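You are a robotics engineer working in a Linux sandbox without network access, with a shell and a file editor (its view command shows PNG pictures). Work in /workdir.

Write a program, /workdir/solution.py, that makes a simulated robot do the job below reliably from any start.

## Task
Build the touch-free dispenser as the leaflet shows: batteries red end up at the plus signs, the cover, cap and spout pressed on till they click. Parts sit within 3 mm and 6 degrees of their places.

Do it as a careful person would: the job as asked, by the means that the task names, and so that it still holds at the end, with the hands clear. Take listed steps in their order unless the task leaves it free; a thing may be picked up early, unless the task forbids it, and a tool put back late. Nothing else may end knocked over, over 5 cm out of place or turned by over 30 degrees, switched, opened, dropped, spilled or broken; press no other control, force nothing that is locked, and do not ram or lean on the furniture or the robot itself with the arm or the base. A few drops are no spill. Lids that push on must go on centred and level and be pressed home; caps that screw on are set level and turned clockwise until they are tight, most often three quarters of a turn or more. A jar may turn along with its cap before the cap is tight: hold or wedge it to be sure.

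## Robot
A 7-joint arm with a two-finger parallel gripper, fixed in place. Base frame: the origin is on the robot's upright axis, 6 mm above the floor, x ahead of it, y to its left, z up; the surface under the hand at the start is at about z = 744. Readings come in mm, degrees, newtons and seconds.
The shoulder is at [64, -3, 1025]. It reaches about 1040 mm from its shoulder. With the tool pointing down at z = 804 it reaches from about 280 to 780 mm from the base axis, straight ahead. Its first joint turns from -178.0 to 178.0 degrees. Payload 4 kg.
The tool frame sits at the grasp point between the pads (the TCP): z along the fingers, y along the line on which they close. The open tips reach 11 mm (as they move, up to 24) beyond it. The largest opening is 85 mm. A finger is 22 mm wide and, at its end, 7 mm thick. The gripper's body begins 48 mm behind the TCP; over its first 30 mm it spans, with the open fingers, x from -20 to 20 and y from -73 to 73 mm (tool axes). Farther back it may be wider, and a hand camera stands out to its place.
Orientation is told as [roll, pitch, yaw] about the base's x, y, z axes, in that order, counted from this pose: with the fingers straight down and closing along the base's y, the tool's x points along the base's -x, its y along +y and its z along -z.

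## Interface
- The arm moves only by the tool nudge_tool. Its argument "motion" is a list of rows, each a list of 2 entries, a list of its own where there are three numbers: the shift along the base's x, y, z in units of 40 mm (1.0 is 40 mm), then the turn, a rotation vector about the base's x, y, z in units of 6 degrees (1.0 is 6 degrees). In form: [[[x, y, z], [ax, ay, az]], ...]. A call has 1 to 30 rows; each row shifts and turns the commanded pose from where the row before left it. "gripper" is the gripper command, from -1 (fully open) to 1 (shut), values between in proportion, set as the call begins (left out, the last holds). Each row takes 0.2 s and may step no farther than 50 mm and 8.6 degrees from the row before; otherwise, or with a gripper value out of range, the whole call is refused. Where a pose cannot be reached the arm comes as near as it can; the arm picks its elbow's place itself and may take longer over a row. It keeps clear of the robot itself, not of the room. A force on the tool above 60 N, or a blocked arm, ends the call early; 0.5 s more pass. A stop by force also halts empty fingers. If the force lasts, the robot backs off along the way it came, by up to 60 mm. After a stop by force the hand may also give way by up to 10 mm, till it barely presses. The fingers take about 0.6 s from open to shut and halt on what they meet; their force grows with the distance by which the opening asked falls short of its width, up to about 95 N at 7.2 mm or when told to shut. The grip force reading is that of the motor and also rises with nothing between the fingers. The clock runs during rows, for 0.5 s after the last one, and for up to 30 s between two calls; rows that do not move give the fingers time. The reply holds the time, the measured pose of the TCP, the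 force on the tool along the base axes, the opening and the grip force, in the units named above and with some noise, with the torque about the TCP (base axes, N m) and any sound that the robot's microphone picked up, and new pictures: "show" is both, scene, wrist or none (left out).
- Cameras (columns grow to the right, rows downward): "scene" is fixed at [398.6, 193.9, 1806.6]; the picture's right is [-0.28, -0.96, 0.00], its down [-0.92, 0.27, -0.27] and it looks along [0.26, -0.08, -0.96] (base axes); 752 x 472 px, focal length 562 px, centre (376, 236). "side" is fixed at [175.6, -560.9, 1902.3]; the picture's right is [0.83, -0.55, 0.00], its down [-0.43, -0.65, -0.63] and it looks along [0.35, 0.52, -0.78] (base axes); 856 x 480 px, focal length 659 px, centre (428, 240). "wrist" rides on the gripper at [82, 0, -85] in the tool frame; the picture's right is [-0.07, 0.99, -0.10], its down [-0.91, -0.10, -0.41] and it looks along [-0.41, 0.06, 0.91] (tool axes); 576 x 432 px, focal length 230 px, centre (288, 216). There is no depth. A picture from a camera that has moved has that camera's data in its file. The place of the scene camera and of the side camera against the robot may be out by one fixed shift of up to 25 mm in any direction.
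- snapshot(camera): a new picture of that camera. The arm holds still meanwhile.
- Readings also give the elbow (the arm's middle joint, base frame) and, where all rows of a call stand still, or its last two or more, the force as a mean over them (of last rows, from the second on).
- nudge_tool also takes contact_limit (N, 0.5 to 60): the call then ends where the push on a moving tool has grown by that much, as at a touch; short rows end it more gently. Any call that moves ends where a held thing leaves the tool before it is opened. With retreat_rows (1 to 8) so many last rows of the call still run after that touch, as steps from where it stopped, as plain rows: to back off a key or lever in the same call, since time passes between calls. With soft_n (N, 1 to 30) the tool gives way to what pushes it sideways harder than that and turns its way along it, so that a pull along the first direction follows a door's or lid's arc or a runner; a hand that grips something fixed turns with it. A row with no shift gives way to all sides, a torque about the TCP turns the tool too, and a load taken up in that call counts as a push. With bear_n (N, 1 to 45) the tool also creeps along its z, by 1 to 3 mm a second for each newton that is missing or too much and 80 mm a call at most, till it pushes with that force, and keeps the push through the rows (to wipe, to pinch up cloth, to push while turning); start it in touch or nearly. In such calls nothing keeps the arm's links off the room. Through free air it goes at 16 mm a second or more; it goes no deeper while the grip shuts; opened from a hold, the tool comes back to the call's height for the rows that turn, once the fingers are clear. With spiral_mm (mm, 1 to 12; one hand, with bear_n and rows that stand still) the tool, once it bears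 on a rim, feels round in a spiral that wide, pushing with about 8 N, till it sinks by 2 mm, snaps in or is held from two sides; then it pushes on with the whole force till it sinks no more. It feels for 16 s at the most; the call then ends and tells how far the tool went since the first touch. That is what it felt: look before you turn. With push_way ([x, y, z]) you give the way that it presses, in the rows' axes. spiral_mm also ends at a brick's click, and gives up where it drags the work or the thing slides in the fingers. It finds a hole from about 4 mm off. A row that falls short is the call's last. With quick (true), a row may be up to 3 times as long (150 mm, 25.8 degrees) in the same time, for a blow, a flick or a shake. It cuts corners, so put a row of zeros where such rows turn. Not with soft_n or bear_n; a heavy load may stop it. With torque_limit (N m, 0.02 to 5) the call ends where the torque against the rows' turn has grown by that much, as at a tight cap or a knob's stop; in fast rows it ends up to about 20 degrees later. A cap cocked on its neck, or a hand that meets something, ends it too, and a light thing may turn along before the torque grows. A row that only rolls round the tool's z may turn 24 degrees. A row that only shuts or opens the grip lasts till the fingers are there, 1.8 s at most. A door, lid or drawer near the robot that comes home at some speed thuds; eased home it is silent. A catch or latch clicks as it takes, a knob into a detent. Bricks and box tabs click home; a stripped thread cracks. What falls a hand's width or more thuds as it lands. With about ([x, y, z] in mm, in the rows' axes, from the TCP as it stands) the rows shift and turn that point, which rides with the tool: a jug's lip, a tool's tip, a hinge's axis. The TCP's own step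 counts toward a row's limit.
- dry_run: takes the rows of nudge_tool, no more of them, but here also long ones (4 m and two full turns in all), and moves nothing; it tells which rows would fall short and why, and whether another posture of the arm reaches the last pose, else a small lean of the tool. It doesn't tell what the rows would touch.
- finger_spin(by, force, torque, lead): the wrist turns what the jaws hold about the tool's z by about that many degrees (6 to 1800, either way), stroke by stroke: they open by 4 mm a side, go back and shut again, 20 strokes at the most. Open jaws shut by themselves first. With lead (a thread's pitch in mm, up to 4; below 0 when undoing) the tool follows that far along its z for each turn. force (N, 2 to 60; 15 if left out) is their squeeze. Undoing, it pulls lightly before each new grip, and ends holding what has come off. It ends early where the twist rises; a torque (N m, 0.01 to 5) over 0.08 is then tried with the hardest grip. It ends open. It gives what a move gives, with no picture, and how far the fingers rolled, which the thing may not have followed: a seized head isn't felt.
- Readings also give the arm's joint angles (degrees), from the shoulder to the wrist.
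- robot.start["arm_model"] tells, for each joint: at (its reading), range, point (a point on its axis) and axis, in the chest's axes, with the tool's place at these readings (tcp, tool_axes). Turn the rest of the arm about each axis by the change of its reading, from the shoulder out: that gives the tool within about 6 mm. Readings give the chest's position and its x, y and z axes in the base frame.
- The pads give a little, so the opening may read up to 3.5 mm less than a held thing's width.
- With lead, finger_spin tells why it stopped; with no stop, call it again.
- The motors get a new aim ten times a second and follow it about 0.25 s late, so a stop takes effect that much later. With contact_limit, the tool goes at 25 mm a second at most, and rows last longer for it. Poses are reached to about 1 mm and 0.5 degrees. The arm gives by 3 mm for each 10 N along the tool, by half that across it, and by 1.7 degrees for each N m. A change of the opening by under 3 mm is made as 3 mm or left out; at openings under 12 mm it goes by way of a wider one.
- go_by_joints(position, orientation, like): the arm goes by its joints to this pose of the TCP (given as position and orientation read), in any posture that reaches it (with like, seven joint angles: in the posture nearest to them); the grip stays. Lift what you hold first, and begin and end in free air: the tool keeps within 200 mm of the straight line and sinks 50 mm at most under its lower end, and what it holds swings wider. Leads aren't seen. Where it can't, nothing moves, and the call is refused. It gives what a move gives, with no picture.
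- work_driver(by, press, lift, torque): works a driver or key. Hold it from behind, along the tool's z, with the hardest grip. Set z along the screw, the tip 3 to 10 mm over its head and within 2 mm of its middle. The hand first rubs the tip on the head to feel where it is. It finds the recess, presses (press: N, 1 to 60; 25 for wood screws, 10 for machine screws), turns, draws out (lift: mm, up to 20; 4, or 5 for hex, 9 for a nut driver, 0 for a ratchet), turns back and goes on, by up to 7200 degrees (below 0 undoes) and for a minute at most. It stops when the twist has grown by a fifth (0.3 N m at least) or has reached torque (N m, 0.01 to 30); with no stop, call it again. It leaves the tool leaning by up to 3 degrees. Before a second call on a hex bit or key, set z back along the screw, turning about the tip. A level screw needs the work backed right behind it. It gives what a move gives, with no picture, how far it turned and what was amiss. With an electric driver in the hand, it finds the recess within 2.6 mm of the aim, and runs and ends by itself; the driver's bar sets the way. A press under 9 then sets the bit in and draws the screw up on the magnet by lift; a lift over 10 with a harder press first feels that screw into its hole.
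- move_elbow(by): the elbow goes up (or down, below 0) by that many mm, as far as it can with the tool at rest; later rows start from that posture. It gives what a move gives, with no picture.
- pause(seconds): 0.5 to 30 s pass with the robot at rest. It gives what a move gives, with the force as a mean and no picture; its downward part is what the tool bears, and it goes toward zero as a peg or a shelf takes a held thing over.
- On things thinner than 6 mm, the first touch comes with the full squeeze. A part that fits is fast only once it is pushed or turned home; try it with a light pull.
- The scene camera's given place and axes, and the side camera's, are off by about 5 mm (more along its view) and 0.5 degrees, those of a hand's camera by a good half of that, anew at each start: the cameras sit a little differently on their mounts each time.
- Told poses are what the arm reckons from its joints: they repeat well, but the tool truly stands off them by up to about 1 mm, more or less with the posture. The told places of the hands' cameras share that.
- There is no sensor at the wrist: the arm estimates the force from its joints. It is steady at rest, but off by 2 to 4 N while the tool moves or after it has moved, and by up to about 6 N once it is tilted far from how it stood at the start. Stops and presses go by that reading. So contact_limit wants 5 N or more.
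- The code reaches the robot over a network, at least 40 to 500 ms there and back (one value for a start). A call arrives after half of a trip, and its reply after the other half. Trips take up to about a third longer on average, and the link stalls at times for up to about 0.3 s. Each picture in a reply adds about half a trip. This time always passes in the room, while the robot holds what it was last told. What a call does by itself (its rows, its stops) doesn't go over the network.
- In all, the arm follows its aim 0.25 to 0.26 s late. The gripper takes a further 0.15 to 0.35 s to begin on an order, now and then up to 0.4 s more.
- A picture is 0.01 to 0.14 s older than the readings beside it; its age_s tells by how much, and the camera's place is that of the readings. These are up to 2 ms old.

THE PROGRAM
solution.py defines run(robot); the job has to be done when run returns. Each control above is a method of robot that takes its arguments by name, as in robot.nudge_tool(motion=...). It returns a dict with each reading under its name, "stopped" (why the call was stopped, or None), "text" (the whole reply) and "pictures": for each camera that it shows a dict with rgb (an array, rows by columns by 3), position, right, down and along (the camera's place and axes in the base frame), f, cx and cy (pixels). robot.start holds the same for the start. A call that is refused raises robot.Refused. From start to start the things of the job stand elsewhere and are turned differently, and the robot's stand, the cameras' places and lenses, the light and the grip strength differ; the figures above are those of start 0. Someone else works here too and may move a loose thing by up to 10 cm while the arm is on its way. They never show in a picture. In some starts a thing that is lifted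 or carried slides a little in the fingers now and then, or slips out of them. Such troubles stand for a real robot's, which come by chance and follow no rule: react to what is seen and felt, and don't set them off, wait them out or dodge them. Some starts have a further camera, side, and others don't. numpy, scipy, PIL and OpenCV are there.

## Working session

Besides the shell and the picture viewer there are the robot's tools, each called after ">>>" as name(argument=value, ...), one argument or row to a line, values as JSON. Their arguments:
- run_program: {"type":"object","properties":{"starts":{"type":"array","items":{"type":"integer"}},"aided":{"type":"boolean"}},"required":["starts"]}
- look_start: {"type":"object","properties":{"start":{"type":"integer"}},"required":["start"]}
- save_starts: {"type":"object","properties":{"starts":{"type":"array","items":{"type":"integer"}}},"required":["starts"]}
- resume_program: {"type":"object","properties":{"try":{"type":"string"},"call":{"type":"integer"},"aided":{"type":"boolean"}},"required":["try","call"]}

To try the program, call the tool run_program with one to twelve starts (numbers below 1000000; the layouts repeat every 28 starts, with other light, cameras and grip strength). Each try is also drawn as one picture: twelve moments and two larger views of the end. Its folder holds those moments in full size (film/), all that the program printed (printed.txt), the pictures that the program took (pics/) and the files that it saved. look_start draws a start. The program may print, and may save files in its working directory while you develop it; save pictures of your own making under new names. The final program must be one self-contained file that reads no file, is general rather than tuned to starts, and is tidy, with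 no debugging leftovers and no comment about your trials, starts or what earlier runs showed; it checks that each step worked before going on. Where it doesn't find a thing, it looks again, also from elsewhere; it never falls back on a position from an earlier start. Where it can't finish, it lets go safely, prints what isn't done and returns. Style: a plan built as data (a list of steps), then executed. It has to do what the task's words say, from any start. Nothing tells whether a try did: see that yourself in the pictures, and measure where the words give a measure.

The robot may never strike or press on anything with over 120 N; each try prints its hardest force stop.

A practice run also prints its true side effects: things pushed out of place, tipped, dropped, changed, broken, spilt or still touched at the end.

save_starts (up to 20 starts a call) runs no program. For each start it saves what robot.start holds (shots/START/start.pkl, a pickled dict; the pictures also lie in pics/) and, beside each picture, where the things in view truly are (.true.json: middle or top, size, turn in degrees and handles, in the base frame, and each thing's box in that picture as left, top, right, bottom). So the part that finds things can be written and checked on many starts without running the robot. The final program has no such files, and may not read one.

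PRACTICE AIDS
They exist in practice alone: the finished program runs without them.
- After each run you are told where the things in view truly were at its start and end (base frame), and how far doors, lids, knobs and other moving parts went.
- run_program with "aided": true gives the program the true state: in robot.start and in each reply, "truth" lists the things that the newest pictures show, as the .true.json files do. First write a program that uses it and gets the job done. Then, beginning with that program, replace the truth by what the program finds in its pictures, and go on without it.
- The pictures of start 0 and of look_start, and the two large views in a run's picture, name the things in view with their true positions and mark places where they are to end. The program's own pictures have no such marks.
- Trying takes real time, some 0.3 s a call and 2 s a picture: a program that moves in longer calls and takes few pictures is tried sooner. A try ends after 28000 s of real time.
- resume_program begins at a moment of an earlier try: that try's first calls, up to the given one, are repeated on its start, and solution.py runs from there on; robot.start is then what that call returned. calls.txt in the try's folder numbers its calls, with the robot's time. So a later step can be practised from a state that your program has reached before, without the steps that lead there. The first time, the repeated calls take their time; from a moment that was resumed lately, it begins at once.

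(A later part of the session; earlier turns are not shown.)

View /workdir/v/sc0.png

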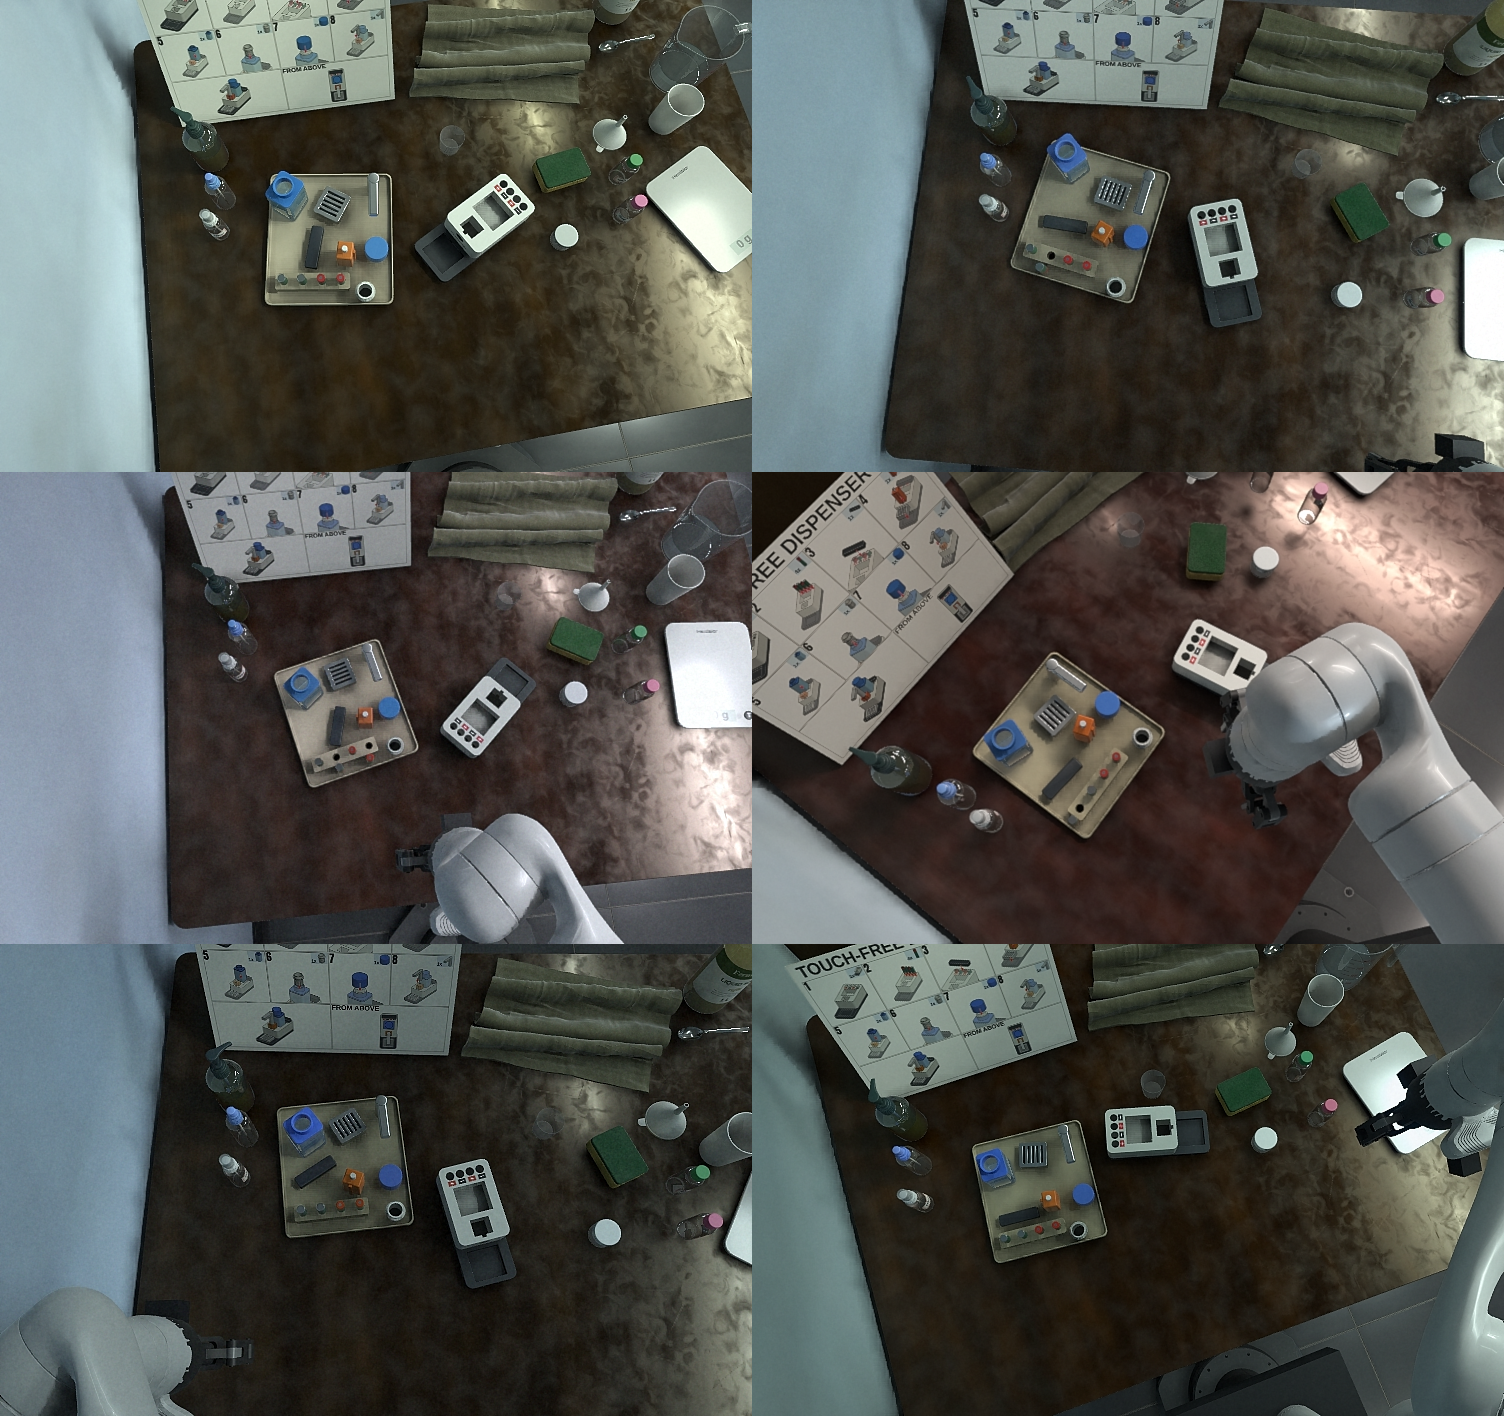

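```bash
cd /workdir; cat > dev/m2.py <<'E'
import pickle,json,numpy as np,cv2
from collections import defaultdict
R=defaultdict(list)
for s in range(28):
    seen={}
    for c in ('scene','side','wrist'):
        t=json.load(open(f'shots/{s}/pics/000_{c}.true.json'))
        for th in t['things']:
            seen[(th['name'],tuple(th['centre']))]=th
    for th in seen.values():
        R[th['name']].append((s,th))
for n in R:
    print(n)
    if n=='battery':
        for s in range(28):
            print(s,' | '.join(f"{[int(x) for x in th['centre']]} t{th['tilt']} z{[int(x) for x in th['foot_top_z']]}" for s2,th in R[n] if s2==s), [th['size'] for s2,th in R[n] if s2==s][0])
    elif n!='dispenser base':
        print('; '.join(f"{s}:{[int(x) for x in th['size']]} y{int(th['yaw'])} t{th['tilt']}" for s,th in R[n]))
E
python3 dev/m2.py
```

```text
dispenser base
battery
0 [637, 294, 775] t180 z[749, 801] | [628, 260, 775] t180 z[749, 801] | [618, 225, 775] t0 z[749, 801] | [609, 191, 775] t0 z[749, 801] [15.0, 14.0, 53.0]
1 [629, 256, 782] t180 z[756, 808] | [596, 236, 782] t180 z[756, 808] | [613, 188, 782] t0 z[756, 808] | [605, 153, 782] t0 z[756, 808] [15.0, 14.0, 52.0]
2 [566, 338, 776] t180 z[751, 801] | [553, 300, 776] t180 z[751, 801] | [584, 274, 776] t0 z[751, 801] | [567, 241, 776] t0 z[751, 801] [14.0, 13.0, 50.0]
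3 [467, -417, 784] t180 z[760, 808] | [429, -455, 784] t180 z[760, 808] | [405, -477, 784] t0 z[760, 808] | [381, -498, 784] t0 z[760, 808] [13.0, 13.0, 48.0]
4 [657, 44, 776] t180 z[751, 800] | [659, 11, 776] t180 z[751, 800] | [661, -22, 776] t0 z[751, 800] | [664, -55, 776] t0 z[751, 800] [14.0, 13.0, 49.0]
5 [574, 384, 769] t180 z[745, 794] | [571, 351, 769] t180 z[745, 794] | [567, 318, 769] t0 z[745, 794] | [564, 285, 769] t0 z[745, 794] [14.0, 13.0, 49.0]
6 [558, 390, 773] t180 z[747, 799] | [562, 355, 773] t180 z[747, 799] | [566, 320, 773] t0 z[747, 799] | [571, 285, 773] t0 z[747, 799] [15.0, 14.0, 52.0]
7 [478, 467, 773] t180 z[747, 799] | [487, 433, 773] t180 z[747, 799] | [496, 399, 773] t0 z[747, 799] | [482, 364, 773] t0 z[747, 799] [14.0, 14.0, 52.0]
8 [292, -534, 781] t180 z[754, 807] | [271, -570, 781] t180 z[754, 807] | [238, -585, 781] t0 z[754, 807] | [206, -599, 781] t0 z[754, 807] [15.0, 14.0, 53.0]
9 [500, 504, 786] t180 z[760, 811] | [501, 469, 786] t180 z[760, 811] | [502, 435, 786] t0 z[760, 811] | [504, 400, 786] t0 z[760, 811] [14.0, 14.0, 52.0]
10 [557, 389, 782] t180 z[755, 808] | [533, 354, 782] t180 z[755, 808] | [555, 318, 782] t0 z[755, 808] | [554, 282, 782] t0 z[755, 808] [15.0, 14.0, 53.0]
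11 [553, 427, 781] t180 z[757, 804] | [554, 396, 781] t180 z[757, 804] | [555, 364, 781] t0 z[757, 804] | [557, 332, 781] t0 z[757, 804] [13.0, 13.0, 47.0]
12 [508, 419, 789] t180 z[762, 816] | [513, 384, 789] t180 z[762, 816] | [519, 348, 789] t0 z[762, 816] | [524, 312, 789] t0 z[762, 816] [15.0, 14.0, 54.0]
13 [551, 355, 786] t180 z[761, 810] | [578, 304, 786] t180 z[761, 810] | [552, 295, 786] t0 z[761, 810] | [519, 278, 786] t0 z[761, 810] [14.0, 13.0, 49.0]
14 [546, 450, 784] t180 z[758, 811] | [572, 413, 784] t180 z[758, 811] | [571, 378, 785] t0 z[758, 811] | [571, 343, 785] t0 z[758, 811] [15.0, 14.0, 53.0]
15 [545, 388, 789] t180 z[762, 815] | [545, 353, 789] t180 z[762, 815] | [545, 317, 789] t0 z[762, 815] | [544, 282, 789] t0 z[762, 815] [15.0, 14.0, 53.0]
16 [545, 459, 774] t180 z[749, 799] | [550, 425, 774] t180 z[749, 799] | [556, 391, 774] t0 z[749, 799] | [561, 357, 774] t0 z[749, 799] [14.0, 14.0, 51.0]
17 [649, 310, 787] t180 z[761, 812] | [634, 279, 787] t180 z[761, 812] | [620, 249, 787] t0 z[761, 812] | [605, 218, 787] t0 z[761, 812] [14.0, 14.0, 50.0]
18 [554, 350, 776] t180 z[751, 800] | [583, 318, 776] t180 z[751, 800] | [568, 273, 776] t0 z[751, 800] | [597, 253, 776] t0 z[751, 800] [14.0, 13.0, 49.0]
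19 [676, -185, 776] t180 z[753, 800] | [650, -202, 776] t180 z[753, 800] | [624, -220, 776] t0 z[753, 800] | [598, -237, 776] t0 z[753, 800] [13.0, 13.0, 47.0]
20 [643, 264, 776] t180 z[751, 801] | [645, 231, 776] t180 z[751, 801] | [622, 199, 776] t0 z[751, 801] | [623, 154, 776] t0 z[751, 801] [14.0, 13.0, 50.0]
21 [632, 315, 790] t180 z[763, 817] | [608, 273, 790] t180 z[763, 817] | [635, 243, 790] t0 z[763, 817] | [636, 207, 790] t0 z[763, 817] [15.0, 14.0, 53.0]
22 [611, 321, 786] t180 z[762, 809] | [630, 274, 786] t180 z[762, 809] | [606, 262, 786] t0 z[762, 809] | [625, 210, 786] t0 z[762, 809] [13.0, 13.0, 47.0]
23 [667, 165, 777] t180 z[751, 803] | [664, 131, 777] t180 z[751, 803] | [662, 96, 777] t0 z[751, 803] | [659, 61, 777] t0 z[751, 803] [14.0, 14.0, 52.0]
24 [668, 212, 770] t180 z[746, 794] | [640, 187, 770] t180 z[746, 794] | [614, 166, 770] t0 z[746, 794] | [608, 138, 770] t0 z[746, 794] [13.0, 13.0, 48.0]
25 [477, -480, 779] t180 z[755, 803] | [423, -500, 779] t180 z[755, 803] | [390, -500, 779] t0 z[755, 803] | [348, -478, 779] t0 z[755, 803] [13.0, 13.0, 49.0]
26 [563, 453, 770] t180 z[745, 794] | [566, 398, 770] t180 z[745, 794] | [541, 375, 770] t0 z[745, 794] | [576, 311, 770] t0 z[745, 794] [14.0, 13.0, 49.0]
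27 [620, 221, 773] t180 z[748, 799] | [624, 186, 773] t180 z[748, 799] | [627, 151, 773] t0 z[748, 799] | [630, 116, 773] t0 z[748, 799] [14.0, 14.0, 52.0]
drip grille
0:[58, 54, 18] y138 t0; 1:[58, 54, 18] y-106 t0; 2:[55, 51, 17] y-161 t0; 3:[53, 50, 16] y-145 t0; 4:[54, 50, 16] y-61 t0; 5:[54, 50, 16] y-108 t0; 6:[58, 54, 18] y-160 t0; 7:[58, 54, 18] y-149 t0; 8:[59, 55, 18] y-33 t0; 9:[57, 53, 17] y40 t0; 10:[59, 54, 18] y-102 t0; 11:[52, 48, 16] y-63 t0; 12:[60, 55, 18] y156 t0; 13:[54, 50, 16] y-48 t0; 14:[58, 54, 18] y6 t0; 15:[59, 54, 18] y16 t0; 16:[56, 52, 17] y-160 t0; 17:[56, 52, 17] y115 t0; 18:[55, 51, 17] y-177 t0; 19:[52, 48, 16] y-151 t0; 20:[55, 51, 17] y-109 t0; 21:[59, 55, 18] y81 t0; 22:[53, 49, 16] y161 t0; 23:[57, 53, 17] y-58 t0; 24:[53, 49, 16] y167 t0; 25:[54, 50, 16] y-20 t0; 26:[54, 51, 17] y91 t0; 27:[57, 53, 17] y-76 t0
pump cartridge
0:[33, 33, 76] y-22 t0; 1:[33, 33, 76] y-27 t0; 2:[31, 31, 72] y177 t0; 3:[31, 31, 70] y-119 t0; 4:[31, 31, 71] y-111 t0; 5:[31, 31, 71] y168 t0; 6:[33, 33, 76] y61 t0; 7:[33, 33, 76] y121 t0; 8:[34, 34, 77] y-90 t0; 9:[33, 33, 74] y-85 t0; 10:[34, 34, 76] y34 t0; 11:[30, 30, 68] y75 t0; 12:[34, 34, 78] y71 t0; 13:[31, 31, 71] y65 t0; 14:[33, 33, 76] y89 t0; 15:[33, 33, 76] y-4 t0; 16:[32, 32, 73] y-173 t0; 17:[32, 32, 73] y176 t0; 18:[31, 31, 71] y-79 t0; 19:[30, 30, 68] y-137 t0; 20:[32, 32, 72] y-83 t0; 21:[34, 34, 77] y-21 t0; 22:[30, 30, 68] y169 t0; 23:[33, 33, 75] y-54 t0; 24:[30, 30, 69] y61 t0; 25:[31, 31, 70] y-90 t0; 26:[31, 31, 71] y20 t0; 27:[33, 33, 75] y-1 t0
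soap tank
0:[58, 52, 103] y-46 t0; 1:[58, 52, 103] y-139 t0; 2:[55, 49, 97] y-48 t0; 3:[53, 48, 94] y22 t0; 4:[54, 48, 96] y124 t0; 5:[54, 48, 96] y179 t0; 6:[58, 52, 103] y-45 t0; 7:[58, 52, 102] y117 t0; 8:[59, 53, 104] y-44 t0; 9:[57, 51, 101] y118 t0; 10:[59, 52, 104] y8 t0; 11:[52, 47, 92] y-143 t0; 12:[60, 53, 105] y-164 t0; 13:[54, 48, 96] y128 t0; 14:[58, 52, 103] y-121 t0; 15:[59, 52, 103] y-9 t0; 16:[56, 50, 100] y-118 t0; 17:[56, 50, 99] y130 t0; 18:[55, 49, 97] y-121 t0; 19:[52, 46, 92] y-70 t0; 20:[55, 49, 98] y-98 t0; 21:[59, 53, 104] y-75 t0; 22:[53, 47, 93] y108 t0; 23:[57, 51, 102] y62 t0; 24:[53, 47, 94] y-40 t0; 25:[54, 48, 95] y-100 t0; 26:[54, 49, 96] y1 t0; 27:[57, 51, 102] y42 t0
tank strainer
0:[37, 35, 41] y-114 t0; 1:[37, 35, 41] y-178 t0; 2:[35, 33, 39] y132 t0; 3:[34, 32, 38] y24 t0; 4:[34, 32, 38] y-2 t0; 5:[34, 32, 38] y146 t0; 6:[36, 35, 41] y7 t0; 7:[36, 35, 41] y-95 t0; 8:[37, 35, 42] y-120 t0; 9:[36, 34, 40] y120 t0; 10:[37, 35, 41] y-136 t0; 11:[33, 31, 37] y-109 t0; 12:[37, 36, 42] y-175 t0; 13:[34, 32, 38] y-144 t0; 14:[37, 35, 41] y-54 t0; 15:[37, 35, 41] y32 t0; 16:[35, 34, 40] y-130 t0; 17:[35, 33, 39] y-90 t0; 18:[34, 33, 39] y114 t0; 19:[33, 31, 37] y-107 t0; 20:[35, 33, 39] y-1 t0; 21:[37, 35, 42] y-2 t0; 22:[33, 31, 37] y-52 t0; 23:[36, 34, 41] y-39 t0; 24:[33, 32, 37] y140 t0; 25:[34, 32, 38] y175 t0; 26:[34, 33, 38] y-67 t0; 27:[36, 34, 41] y123 t0
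battery cover
0:[83, 24, 15] y156 t0; 1:[83, 24, 15] y-96 t0; 2:[79, 23, 14] y-11 t0; 3:[76, 22, 14] y35 t0; 4:[78, 22, 14] y-58 t0; 5:[77, 22, 14] y84 t0; 6:[83, 24, 15] y87 t0; 7:[83, 24, 15] y-23 t0; 8:[84, 24, 15] y44 t0; 9:[82, 23, 15] y-161 t0; 10:[84, 24, 15] y170 t0; 11:[74, 21, 13] y89 t0; 12:[85, 24, 15] y158 t0; 13:[77, 22, 14] y-79 t0; 14:[83, 24, 15] y-156 t0; 15:[84, 24, 15] y-116 t0; 16:[80, 23, 15] y-147 t0; 17:[80, 23, 14] y-16 t0; 18:[78, 22, 14] y-57 t0; 19:[74, 21, 13] y-122 t0; 20:[79, 23, 14] y12 t0; 21:[84, 24, 15] y50 t0; 22:[75, 22, 14] y-118 t0; 23:[82, 24, 15] y-166 t0; 24:[76, 22, 14] y13 t0; 25:[77, 22, 14] y-53 t0; 26:[78, 22, 14] y166 t0; 27:[82, 24, 15] y-84 t0
tank cap
0:[44, 44, 28] y38 t0; 1:[44, 44, 28] y-111 t0; 2:[42, 42, 26] y-163 t0; 3:[40, 40, 26] y161 t0; 4:[41, 41, 26] y27 t0; 5:[41, 41, 26] y-147 t0; 6:[44, 44, 28] y10 t0; 7:[44, 44, 28] y-167 t0; 8:[45, 45, 28] y86 t0; 9:[43, 43, 27] y4 t0; 10:[44, 44, 28] y1 t0; 11:[39, 39, 25] y102 t0; 12:[45, 45, 28] y118 t0; 13:[41, 41, 26] y-55 t0; 14:[44, 44, 28] y-96 t0; 15:[44, 44, 28] y-146 t0; 16:[43, 43, 27] y72 t0; 17:[42, 42, 27] y102 t0; 18:[41, 41, 26] y-134 t0; 19:[39, 39, 25] y108 t0; 20:[42, 42, 26] y-123 t0; 21:[45, 45, 28] y149 t0; 22:[40, 40, 25] y110 t0; 23:[43, 43, 27] y159 t0; 24:[40, 40, 25] y53 t0; 25:[41, 41, 26] y155 t0; 26:[41, 41, 26] y103 t0; 27:[43, 43, 27] y100 t0
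dispenser spout
0:[23, 82, 73] y-105 t3; 1:[23, 82, 73] y-103 t3; 2:[22, 77, 69] y-75 t3; 3:[21, 75, 67] y-139 t3; 4:[21, 76, 68] y-86 t3; 5:[21, 76, 68] y-96 t3; 6:[23, 82, 73] y-83 t3; 7:[23, 81, 72] y-75 t3; 8:[23, 83, 74] y-156 t3; 9:[22, 80, 71] y-88 t3; 10:[23, 82, 73] y-91 t3; 11:[20, 73, 65] y-88 t3; 12:[23, 84, 74] y-81 t3; 13:[21, 76, 68] y-110 t3; 14:[23, 82, 73] y-91 t3; 15:[23, 82, 73] y-91 t3; 16:[22, 79, 70] y-81 t3; 17:[22, 79, 70] y-115 t3; 18:[22, 77, 68] y-78 t3; 19:[20, 73, 65] y-146 t3; 20:[22, 78, 69] y-87 t4; 21:[23, 83, 74] y-88 t3; 22:[21, 74, 66] y-94 t3; 23:[23, 81, 72] y-94 t3; 24:[21, 75, 66] y-99 t3; 25:[21, 76, 67] y180 t3; 26:[21, 77, 68] y-96 t3; 27:[23, 81, 72] y-85 t3
bottle cap
1:[24, 24, 16] y-145 t0; 5:[24, 24, 16] y-77 t0; 5:[24, 24, 16] y-70 t0; 6:[24, 24, 16] y-36 t0; 8:[24, 24, 16] y-152 t0; 10:[24, 24, 16] y-108 t0; 11:[24, 24, 16] y-28 t0; 12:[24, 24, 16] y-95 t0; 14:[24, 24, 16] y-81 t0; 15:[24, 24, 16] y-48 t0; 16:[24, 24, 16] y-137 t0; 16:[24, 24, 16] y-63 t0; 19:[24, 24, 16] y-85 t0; 22:[24, 24, 16] y-71 t0
jar lid
1:[45, 44, 12] y-47 t0; 5:[45, 44, 12] y-48 t0; 6:[45, 44, 12] y47 t0; 8:[45, 44, 12] y-96 t0; 10:[45, 44, 12] y-36 t0; 11:[45, 44, 12] y47 t0; 12:[45, 44, 12] y31 t0; 14:[45, 44, 12] y58 t0; 15:[45, 44, 12] y21 t0; 16:[45, 44, 12] y25 t0; 19:[45, 44, 12] y-93 t0; 22:[45, 44, 12] y2 t0; 24:[45, 44, 12] y-14 t0
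travel jar
1:[43, 43, 32] y-47 t0; 6:[43, 43, 32] y47 t0; 8:[43, 43, 32] y-96 t0; 10:[43, 43, 32] y-36 t0; 11:[43, 43, 32] y47 t0; 12:[43, 43, 32] y31 t0; 14:[43, 43, 32] y58 t0; 15:[43, 43, 32] y21 t0; 16:[43, 43, 32] y25 t0; 22:[43, 43, 32] y2 t0; 24:[43, 43, 32] y-14 t0
medium travel bottle
1:[36, 36, 86] y-145 t0; 5:[36, 36, 86] y-77 t0; 6:[36, 36, 86] y-36 t0; 10:[36, 36, 86] y-108 t0; 11:[36, 36, 86] y-28 t0; 12:[36, 36, 86] y-95 t0; 14:[36, 36, 86] y-81 t0; 15:[36, 36, 86] y-48 t0
dispenser parts tray
2:[226, 246, 26] y-75 t0; 3:[220, 239, 25] y-139 t0; 7:[238, 259, 27] y-75 t0; 13:[223, 242, 25] y-110 t0; 18:[225, 244, 25] y-78 t0; 20:[227, 247, 26] y-87 t0; 21:[243, 264, 27] y-88 t0; 25:[221, 241, 25] y180 t0; 26:[224, 243, 25] y-96 t0; 27:[236, 256, 27] y-85 t0
white spray buttonTraceback (most recent call last):
  File "/workdir/dev/m2.py", line 18, in <module>
    print('; '.join(f"{s}:{[int(x) for x in th['size']]} y{int(th['yaw'])} t{th['tilt']}" for s,th in R[n]))
          ~~~~~~~~~^^^^^^^^^^^^^^^^^^^^^^^^^^^^^^^^^^^^^^^^^^^^^^^^^^^^^^^^^^^^^^^^^^^^^^^^^^^^^^^^^^^^^^^^
  File "/workdir/dev/m2.py", line 18, in <genexpr>
    print('; '.join(f"{s}:{[int(x) for x in th['size']]} y{int(th['yaw'])} t{th['tilt']}" for s,th in R[n]))
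                                            ~~^^^^^^^^
KeyError: 'size'
```

```bash
cd /workdir; cat > dev/m3.py <<'E'
import pickle,json,numpy as np,cv2
ims=[]
for s in [1,2,9,10,13,24]:
    d=pickle.load(open(f'shots/{s}/start.pkl','rb'))
    ims.append(d['pictures']['side']['rgb'][...,::-1])
cv2.imwrite('v/side.png',np.vstack([np.hstack(ims[i:i+2]) for i in (0,2,4)]))
E
python3 dev/m3.py
```

```text
(no output)
```

View /workdir/v/side.png

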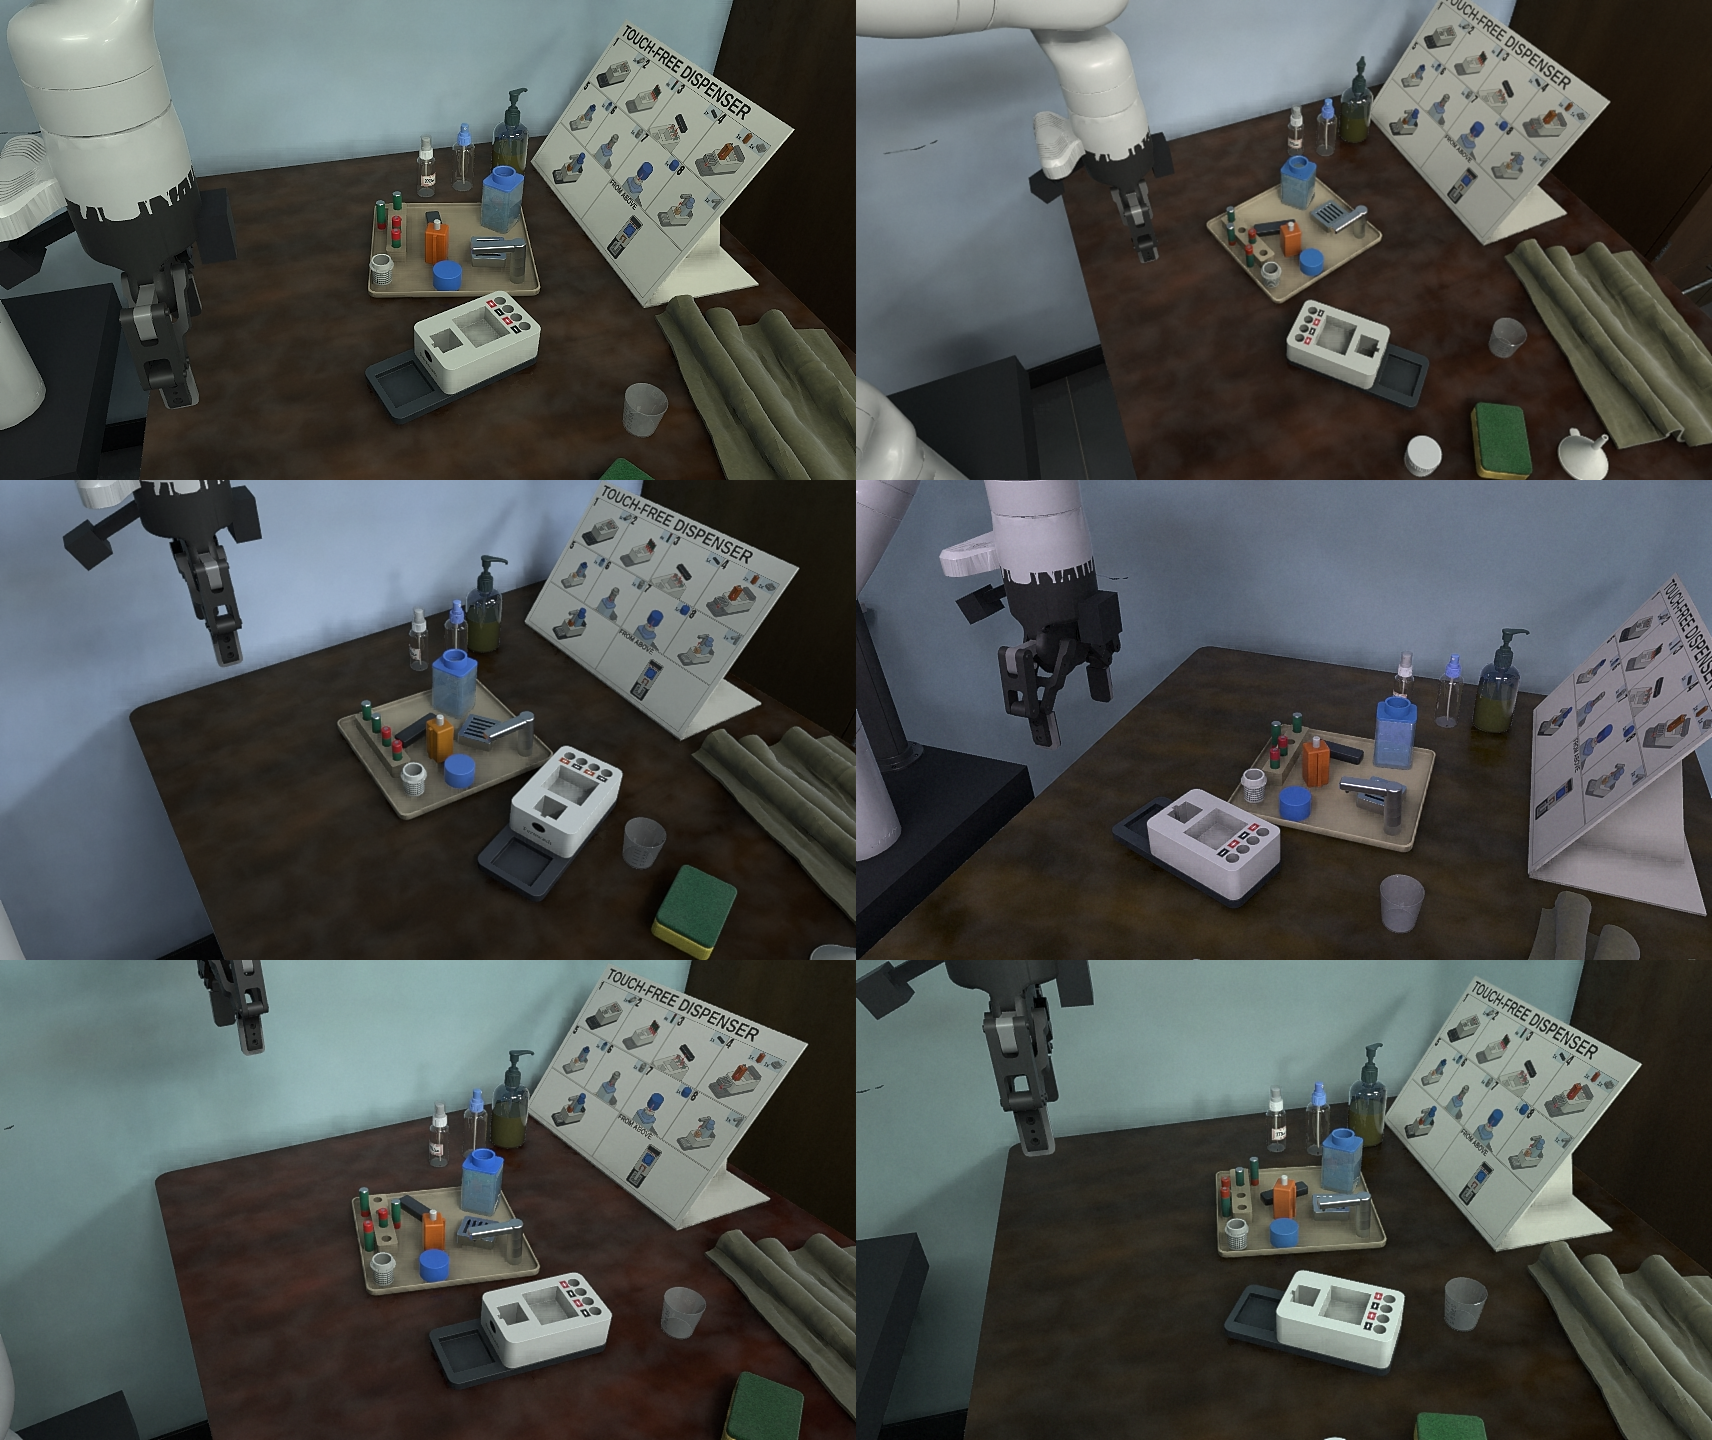

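```bash
cd /workdir; cat > dev/m4.py <<'E'
import json
names={}
for s in range(28):
    for c in ('scene','side','wrist'):
        t=json.load(open(f'shots/{s}/pics/000_{c}.true.json'))
        for k in t:
            if k not in('things','time_s'): print(k,t[k])
        for th in t['things']: names.setdefault(th['name'],(s,th))
for n,v in names.items(): print(v[0],{k:x for k,x in v[1].items() if k!='box'})
E
python3 dev/m4.py | tail -n +10
python3 - <<'E'
import pickle,numpy as np
d=pickle.load(open('/workdir/shots/0/start.pkl','rb'))
def ray(p,u,v): 
    r=p['along']+p['right']*(u-p['cx'])/p['f']+p['down']*(v-p['cy'])/p['f']; return r
p=d['pictures']['side']
for u,v in[(493,134),(597,248)]:
    r=ray(p,u,v); print(p['position']+r*(746-p['position'][2])/r[2])
E
```

```text
1 {'name': 'bottle cap', 'centre': [588.0, -445.0, 833.0], 'size': [24.0, 24.0, 16.0], 'yaw': -145.0, 'tilt': 0, 'foot_top_z': [825.0, 841.0]}
1 {'name': 'jar lid', 'centre': [585.0, -318.0, 781.0], 'size': [45.0, 44.0, 12.0], 'yaw': -47.0, 'tilt': 0, 'foot_top_z': [774.0, 787.0]}
1 {'name': 'travel jar', 'centre': [585.0, -318.0, 768.0], 'size': [43.0, 43.0, 32.0], 'yaw': -47.0, 'tilt': 0, 'foot_top_z': [752.0, 784.0]}
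1 {'name': 'medium travel bottle', 'centre': [588.0, -445.0, 795.0], 'size': [36.0, 36.0, 86.0], 'yaw': -145.0, 'tilt': 0, 'foot_top_z': [752.0, 838.0]}
2 {'name': 'dispenser parts tray', 'centre': [667.0, 285.0, 760.0], 'size': [226.0, 246.0, 26.0], 'yaw': -75.0, 'tilt': 0, 'foot_top_z': [747.0, 773.0]}
3 {'name': 'white spray button', 'centre': [595.0, -444.0, 865.0], 'handles': [[595.0, -444.0, 870.0]], 'moves': 'slides', 'axis': [0.0, 0.0, -1.0], 'now': -0.0, 'shut_open': [0.0, 5.0]}
3 {'name': 'spray hood', 'centre': [595.0, -444.0, 862.0], 'size': [21.0, 21.0, 24.0], 'yaw': -16.0, 'tilt': 0, 'foot_top_z': [850.0, 874.0]}
3 {'name': 'spray top', 'centre': [595.0, -444.0, 809.0], 'size': [24.0, 24.0, 93.0], 'yaw': -16.0, 'tilt': 0, 'foot_top_z': [763.0, 856.0]}
4 {'name': 'slim spray bottle', 'centre': [727.0, 155.0, 793.0], 'size': [33.0, 33.0, 90.0], 'yaw': 7.0, 'tilt': 0, 'foot_top_z': [748.0, 838.0]}
8 {'name': 'sponge', 'centre': [-192.0, -648.0, 766.0], 'corners': [[-140.0, -634.0, 753.0], [-224.0, -605.0, 753.0], [-244.0, -662.0, 767.0], [-159.0, -691.0, 779.0]], 'top_z': 782.0}
[1026.90308786  420.62713977  746.        ]
[993.52731853  -8.48941836 746.        ]
```

```bash
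cd /workdir; cat > dev/base.py <<'E'
import pickle, time
import numpy as np, cv2
from scipy.spatial.transform import Rotation as Rot
DOWN=np.diag([-1.,1.,-1.])
def rz(a): return Rot.from_euler('z',a,degrees=True).as_matrix()
def ry(a): return Rot.from_euler('y',a,degrees=True).as_matrix()
def rx(a): return Rot.from_euler('x',a,degrees=True).as_matrix()
def wrap(a,p=360): return (a+p/2)%p-p/2
class Arm:
    def __init__(s,robot):
        s.r=robot; s.log=[]; s.take(robot.start); s.n=0
        w=robot.start['pictures'].get('wrist')
        if w is None: w=s.snap('wrist')
        s.camp=s.R.T@(w['position']-s.p); s.camR=s.R.T@np.c_[w['right'],w['down'],w['along']]
    def take(s,d):
        s.d=d
        if 'position' in d:
            s.p=np.array(d['position'],float); s.R=Rot.from_euler('xyz',d['orientation'],degrees=True).as_matrix()@DOWN
        s.log.append(d)
        return d
    def say(s,tag=''):
        d=s.d
        print(tag,'t',d['t'],d['position'],d['orientation'],'F',d['wrist_force'],'gap',d['finger_gap'],d['gripper_force'],'stop',d['stopped'],[l for l in d['text'].split('\n') if l.split(':')[0] not in ('t','position','orientation','wrist_force','ft_torque','finger_gap','gripper_force','joint angles','elbow','chest position','chest axes')])
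    def rows(s,p,R=None,step=45,turn=8):
        R=s.R if R is None else R
        d=np.array(p,float)-s.p; w=Rot.from_matrix(R@s.R.T).as_rotvec(degrees=True)
        n=max(1,int(np.ceil(max(np.linalg.norm(d)/step,np.linalg.norm(w)/turn))))
        return [[list(d/n/40),list(w/n/6)]]*n
    def go(s,p,R=None,step=45,turn=8,still=0,**k):
        rows=s.rows(p,R,step,turn)+[[[0,0,0],[0,0,0]]]*still
        for i in range(0,len(rows),30):
            d=s.take(s.r.nudge_tool(motion=rows[i:i+30],**k))
            if d['stopped']: break
        return d
    def grip(s,gap):
        return s.take(s.r.nudge_tool(motion=[[[0,0,0],[0,0,0]]],gripper=float(np.clip(1-2*gap/85,-1,1))))
    def snap(s,c='wrist'):
        return s.take(s.r.snapshot(camera=c))['pictures'][c]
    def look(s,target,dist,R):
        al=R@s.camR[:,2]
        s.go(np.array(target)-al*dist-R@s.camp,R)
    def save(s,name='log.pkl'):
        pickle.dump(s.log,open(name,'wb'))
def things(d):
    t=d['truth']
    return t
E
cat > dev/e1.py <<'E'
def run(robot):
    a=Arm(robot)
    print(str(robot.start['truth'])[:1500])
    try:
        a.go([500,200,1100]); a.say()
        R=ry(-25)@DOWN
        R=rz(180)@ry(60)@DOWN
        # leaflet
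        a.go([600,200,1100],rz(90)@DOWN); a.say(); print(a.d['joint angles'])
        a.go([600,200,1100],rz(179)@DOWN); a.say(); print(a.d['joint angles'])
        a.go([750,200,1050],ry(-75)@rz(180)@DOWN); a.say(); print(a.d['joint angles']); a.snap(); print(a.d['text'])
        a.go([900,200,960],ry(-80)@rz(180)@DOWN); a.say(); a.snap()
        for y in (340,240,150,60):
            a.go([1000,y,940],ry(-85)@rz(180)@DOWN); a.say(); a.snap()
        for y in (60,150,240,340):
            a.go([990,y,880],ry(-65)@rz(180)@DOWN); a.say(); a.snap()
        a.go([900,200,1000]); a.snap('side')
    finally:
        a.save()
E
cat dev/base.py dev/e1.py > solution.py
```

```text
(no output)
```

>>> run_program(
  starts=[0],
  aided=true,
)

```text
start 0: the program ran to its end; ended at 23 s after 25 calls; force stops 0; side effects: none; picture: runs/003_start0/film.png
truly, at the start (base frame, mm): dispenser base middle [639.0, -77.0, 775.0], turned -158.0 degrees; battery middle [637.0, 294.0, 775.0], turned 54.0 degrees; battery middle [628.0, 260.0, 775.0], turned 5.0 degrees; battery middle [618.0, 225.0, 775.0], turned 36.0 degrees; battery middle [609.0, 191.0, 775.0], turned 179.0 degrees; drip grille middle [762.0, 170.0, 758.0], turned 138.0 degrees; pump cartridge middle [653.0, 169.0, 787.0], turned -22.0 degrees; soap tank middle [787.0, 248.0, 800.0], turned -46.0 degrees; tank strainer middle [576.0, 154.0, 769.0], turned -114.0 degrees; battery cover middle [688.0, 224.0, 756.0], turned 156.0 degrees; tank cap middle [651.0, 112.0, 763.0], turned 38.0 degrees; dispenser spout middle [744.0, 92.0, 784.0], turned -105.0 degrees
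truly, at the end (base frame, mm): dispenser base middle [639.0, -77.0, 775.0], turned -158.0 degrees; battery middle [637.0, 294.0, 775.0], turned 54.0 degrees; battery middle [628.0, 260.0, 775.0], turned 5.0 degrees; battery middle [618.0, 225.0, 775.0], turned 36.0 degrees; battery middle [609.0, 191.0, 775.0], turned 179.0 degrees; drip grille middle [762.0, 170.0, 758.0], turned 138.0 degrees; pump cartridge middle [653.0, 169.0, 787.0], turned -22.0 degrees; soap tank middle [787.0, 248.0, 800.0], turned -46.0 degrees; tank strainer middle [576.0, 154.0, 769.0], turned -114.0 degrees; battery cover middle [688.0, 224.0, 756.0], turned 156.0 degrees; tank cap middle [651.0, 112.0, 763.0], turned 38.0 degrees; dispenser spout middle [744.0, 92.0, 784.0], turned -105.0 degrees; dispenser parts tray middle [701.0, 190.0, 758.0], turned -105.0 degrees; white spray button middle [769.0, 391.0, 854.0], slid to -0.0 (shut 0.0, open 5.0); spray hood middle [769.0, 391.0, 850.0], turned -86.0 degrees; spray top middle [769.0, 391.0, 798.0], turned -86.0 degrees
truly, parts that move: white spray button slides from 0 (shut) to 5 (open) mm: -0 at the start, -0 to -0 on the way, -0 at the end
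1 is at the shoulder); short by 20.0 mm and 7.0 degrees)', "joints allow a turn about the tool's z of: [360.0, 0.0]"]
 t 11.2 [558.2, 200.2, 1095.6] [-1.3, -0.2, 53.6] F [-0.2, -1.1, 0.5] gap 85.1 0.0 stop None ['out of reach, approached as far as the arm can: row 1 (row 1: joint 6, 7 at its end (1 is at the shoulder); short by 26.0 mm and 7.0 degrees)', "joints allow a turn about the tool's z of: [360.0, 0.0]"]
 t 12.6 [559.4, 200.9, 1094.1] [-1.7, -0.3, 53.5] F [-0.4, -1.2, 0.7] gap 85.1 0.1 stop None ['out of reach, approached as far as the arm can: row 1 (row 1: joint 6, 7 at its end (1 is at the shoulder); short by 25.0 mm and 7.0 degrees)', "joints allow a turn about the tool's z of: [360.0, 0.0]"]
 t 13.9 [560.3, 200.9, 1092.3] [-2.4, 0.0, 54.0] F [0.1, -1.5, 0.8] gap 85.1 0.0 stop None ['out of reach, approached as far as the arm can: row 1 (row 1: joint 6, 7 at its end (1 is at the shoulder); short by 25.0 mm and 7.0 degrees)', "joints allow a turn about the tool's z of: [360.0, 0.0]"]
 t 15.3 [561.1, 200.5, 1091.2] [-2.8, -0.2, 54.1] F [-0.1, -1.5, 0.7] gap 85.1 0.1 stop None ['out of reach, approached as far as the arm can: row 1 (row 1: joint 6, 7 at its end (1 is at the shoulder); short by 26.0 mm and 7.0 degrees)', "joints allow a turn about the tool's z of: [360.0, 0.0]"]
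 t 16.6 [561.7, 199.1, 1089.3] [-3.3, -0.4, 54.5] F [-0.7, -1.3, 0.5] gap 85.1 0.0 stop None ['out of reach, approached as far as the arm can: row 1 (row 1: joint 6, 7 at its end (1 is at the shoulder); short by 28.0 mm and 7.0 degrees)', "joints allow a turn about the tool's z of: [360.0, 0.0]"]
 t 17.9 [563.0, 199.9, 1087.0] [-3.9, 0.0, 55.0] F [-0.7, -1.4, -0.4] gap 85.1 0.1 stop None ['out of reach, approached as far as the arm can: row 1 (row 1: joint 6, 7 at its end (1 is at the shoulder); short by 27.0 mm and 7.0 degrees)', "joints allow a turn about the tool's z of: [360.0, 0.0]"]
 t 19.4 [563.5, 199.7, 1085.7] [-4.3, -0.2, 55.1] F [-0.6, -1.4, 0.1] gap 85.1 0.0 stop None ['out of reach, approached as far as the arm can: row 1 (row 1: joint 6, 7 at its end (1 is at the shoulder); short by 26.0 mm and 7.0 degrees)', "joints allow a turn about the tool's z of: [360.0, 0.0]"]
 t 20.8 [564.6, 200.6, 1083.7] [-4.3, -0.2, 55.6] F [-0.8, -1.1, 0.4] gap 85.1 0.0 stop None ['out of reach, approached as far as the arm can: row 1 (row 1: joint 6, 7 at its end (1 is at the shoulder); short by 27.0 mm and 7.0 degrees)', "joints allow a turn about the tool's z of: [360.0, 0.0]"]
```

```bash
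cd /workdir; ls runs/003_start0; head -c 3000 runs/003_start0/printed.txt | tail -c 1900; head -5 runs/003_start0/calls.txt | cut -c1-300; python3 - <<'E'
import pickle
for s in range(0,28,2):
    d=pickle.load(open(f'/workdir/shots/{s}/start.pkl','rb')); print(s,d['position'],d['joint angles'],d['chest position'])
E
```

```text
calls.txt
film
film.png
log.pkl
pics
printed.txt
solution.py
': [749.0, 852.0]}, {'name': 'tank strainer', 'centre': [576.0, 154.0, 769.0], 'size': [37.0, 35.0, 41.0], 'yaw': -114.0, 'tilt': 0, 'foot_top_z': [749.0, 790.0]}, {'name': 'battery cover', 'centre': [688.0, 224.0, 756.0], 'size': [83.0, 24.0, 15.0], 'yaw': 156.0, 'tilt': 0, 'foot_top_z': [749.0, 764.0]}, {'name': 'tank cap', 'centre': [651.0, 112.0, 763.0], 'size': [44.0, 44.0, 28.0], 'yaw': 38.0
 t 2.6 [498.9, 201.2, 1099.9] [-0.1, 0.0, 0.0] F [-1.0, -0.6, 0.0] gap 85.1 0.0 stop None ["joints allow a turn about the tool's z of: [360.0, -20.0]"]
 t 5.8 [557.7, 200.0, 1099.0] [0.1, -0.1, 52.2] F [0.3, -0.9, 0.1] gap 85.1 0.1 stop None ['out of reach, approached as far as the arm can: row 8 (row 8: joint 6, 7 at its end (1 is at the shoulder); short by 9.0 mm and 8.0 degrees)', "joints allow a turn about the tool's z of: [360.0, 0.0]"]
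[-3.3, 57.3, -101.1, 51.6, 68.6, 117.5, 175.3]
 t 7.6 [557.2, 199.1, 1098.3] [0.0, -0.1, 52.7] F [0.4, -0.6, 0.3] gap 85.1 0.1 stop None ['out of reach, approached as far as the arm can: row 1 (row 1: joint 6, 7 at its end (1 is at the shoulder); short by 3.0 mm and 8.0 degrees)', "joints allow a turn about the tool's z of: [360.0, 0.0]"]
[-3.5, 57.3, -101.1, 52.0, 68.4, 117.4, 175.6]
 t 8.6 [557.1, 199.5, 1098.4] [-0.4, -0.2, 52.7] F [0.4, -1.0, 0.5] gap 85.1 0.1 stop None ['out of reach, approached as far as the arm can: row 1 (row 1: joint 6, 7 at its end (1 is at the shoulder); short by 11.0 mm and 7.0 degrees)', "joints allow a turn about the tool's z of: [360.0, 0.0]"]
[-3.6, 57.1, -101.1, 52.6, 68.5, 117.1, 175.3]
taken
 t 9.8 [556.9, 199.6, 1097.1] [-0.9, -0.4, 53.2] F [0.8, -0.9, 0.4] gap 85.1 0.1 stop None ['out of reach, approached as far as the arm can: row 1 (row 1: joint 6, 7 at its end (1 is at the shoulder); short by 20.0 mm and 7.0 degrees)', "joints allow a turn about the tool's z of: [360.0, 0.0]"]
 t 11.2 [558.2, 200.1 2.6 s nudge_tool
2 5.8 s nudge_tool
3 7.6 s nudge_tool
4 8.6 s nudge_tool
5 8.8 s snapshot
0 [300.2, 347.6, 1054.6] [54.4, 16.0, -1.2, 86.1, 0.4, 78.1, 124.5] [0.1, 0.0, 1024.9]
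2 [399.2, 140.5, 1023.8] [-17.1, 15.2, -49.6, 99.0, 12.2, 71.2, 144.5] [0.1, -0.1, 1025.0]
4 [439.2, 136.4, 1030.9] [-22.2, 24.7, -61.1, 91.6, 22.0, 76.8, 138.2] [-0.2, -0.0, 1024.9]
6 [423.4, -177.5, 1093.9] [0.1, 13.5, 34.5, 84.1, -7.6, 84.8, -145.7] [0.1, -0.0, 1024.7]
8 [-130.1, -353.1, 1045.0] [-117.0, 13.2, 2.0, 91.5, -0.6, 75.2, -60.9] [-0.1, -0.0, 1024.8]
10 [456.7, -24.1, 1022.6] [51.2, 37.6, 93.4, 96.8, -37.6, 86.7, -134.4] [-0.0, 0.0, 1024.9]
12 [459.3, -27.1, 1075.8] [123.1, -42.4, 80.4, 88.6, 42.2, 97.5, 140.6] [0.1, 0.1, 1024.8]
14 [455.0, -64.0, 1049.2] [118.5, -46.8, 78.4, 92.4, 46.0, 96.7, 141.7] [-0.0, 0.1, 1024.9]
16 [534.2, 11.7, 1017.3] [-32.3, 35.8, -60.1, 79.8, 30.9, 81.6, 152.7] [-0.1, 0.0, 1024.7]
18 [436.5, 144.8, 1102.2] [-22.9, 24.1, -67.4, 80.6, 22.1, 89.6, 137.3] [0.1, -0.2, 1024.7]
20 [456.0, 86.6, 1059.2] [-28.5, 22.9, -59.4, 87.1, 19.8, 81.3, 148.0] [-0.2, 0.1, 1024.9]
22 [530.3, -85.5, 1022.3] [17.2, 27.9, 44.6, 81.0, -19.6, 78.9, -152.3] [-0.0, 0.0, 1024.8]
24 [424.6, -176.5, 1087.4] [-0.3, 13.5, 33.6, 85.2, -7.4, 83.5, -146.0] [-0.1, 0.2, 1024.8]
26 [328.9, 321.3, 1064.1] [48.7, 15.1, -1.5, 85.4, 0.3, 79.4, 129.9] [-0.1, 0.0, 1024.9]
```

```bash
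cd /workdir; python3 - <<'E'
import re
s=open('dev/base.py').read()
s=s.replace("    def grip(s,gap):","""    def home(s,p,yaw=None):
        az=np.degrees(np.arctan2(p[1],p[0]-60))
        yaw=wrap(az+180) if yaw is None else yaw
        return s.take(s.r.go_by_joints(position=[float(x) for x in p],orientation=[0,0,float(yaw)],like=[float(az),20,0,85,0,75,float(wrap(yaw-az+180))]))
    def grip(s,gap):""")
s=s.replace("'chest position','chest axes')]","'chest position','chest axes',\"joints allow a turn about the tool's z of\")]")
open('dev/base.py','w').write(s)
E
cat > dev/e1.py <<'E'
def run(robot):
    a=Arm(robot)
    T={t['name']:t for t in robot.start['truth']} if isinstance(robot.start['truth'],list) else {t['name']:t for t in robot.start['truth']['things']}
    try:
        a.home([500,200,1080],180); a.say();print(a.d['joint angles'])
        a.go([750,200,1050],ry(-75)@rz(180)@DOWN); a.say(); print(a.d['joint angles']); a.snap()
        a.go([900,200,930],ry(-80)@rz(180)@DOWN); a.say(); a.snap()
        for y in (350,250,150,60):
            a.go([1030,y,930],ry(-80)@rz(180)@DOWN); a.say(); a.snap()
        for y in (60,150,250,350):
            a.go([1000,y,860],ry(-70)@rz(180)@DOWN); a.say(); a.snap()
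        a.go([900,200,1000]); a.snap('side')
    finally:
        a.save()
E
cat dev/base.py dev/e1.py > solution.py
```

```text
(no output)
```

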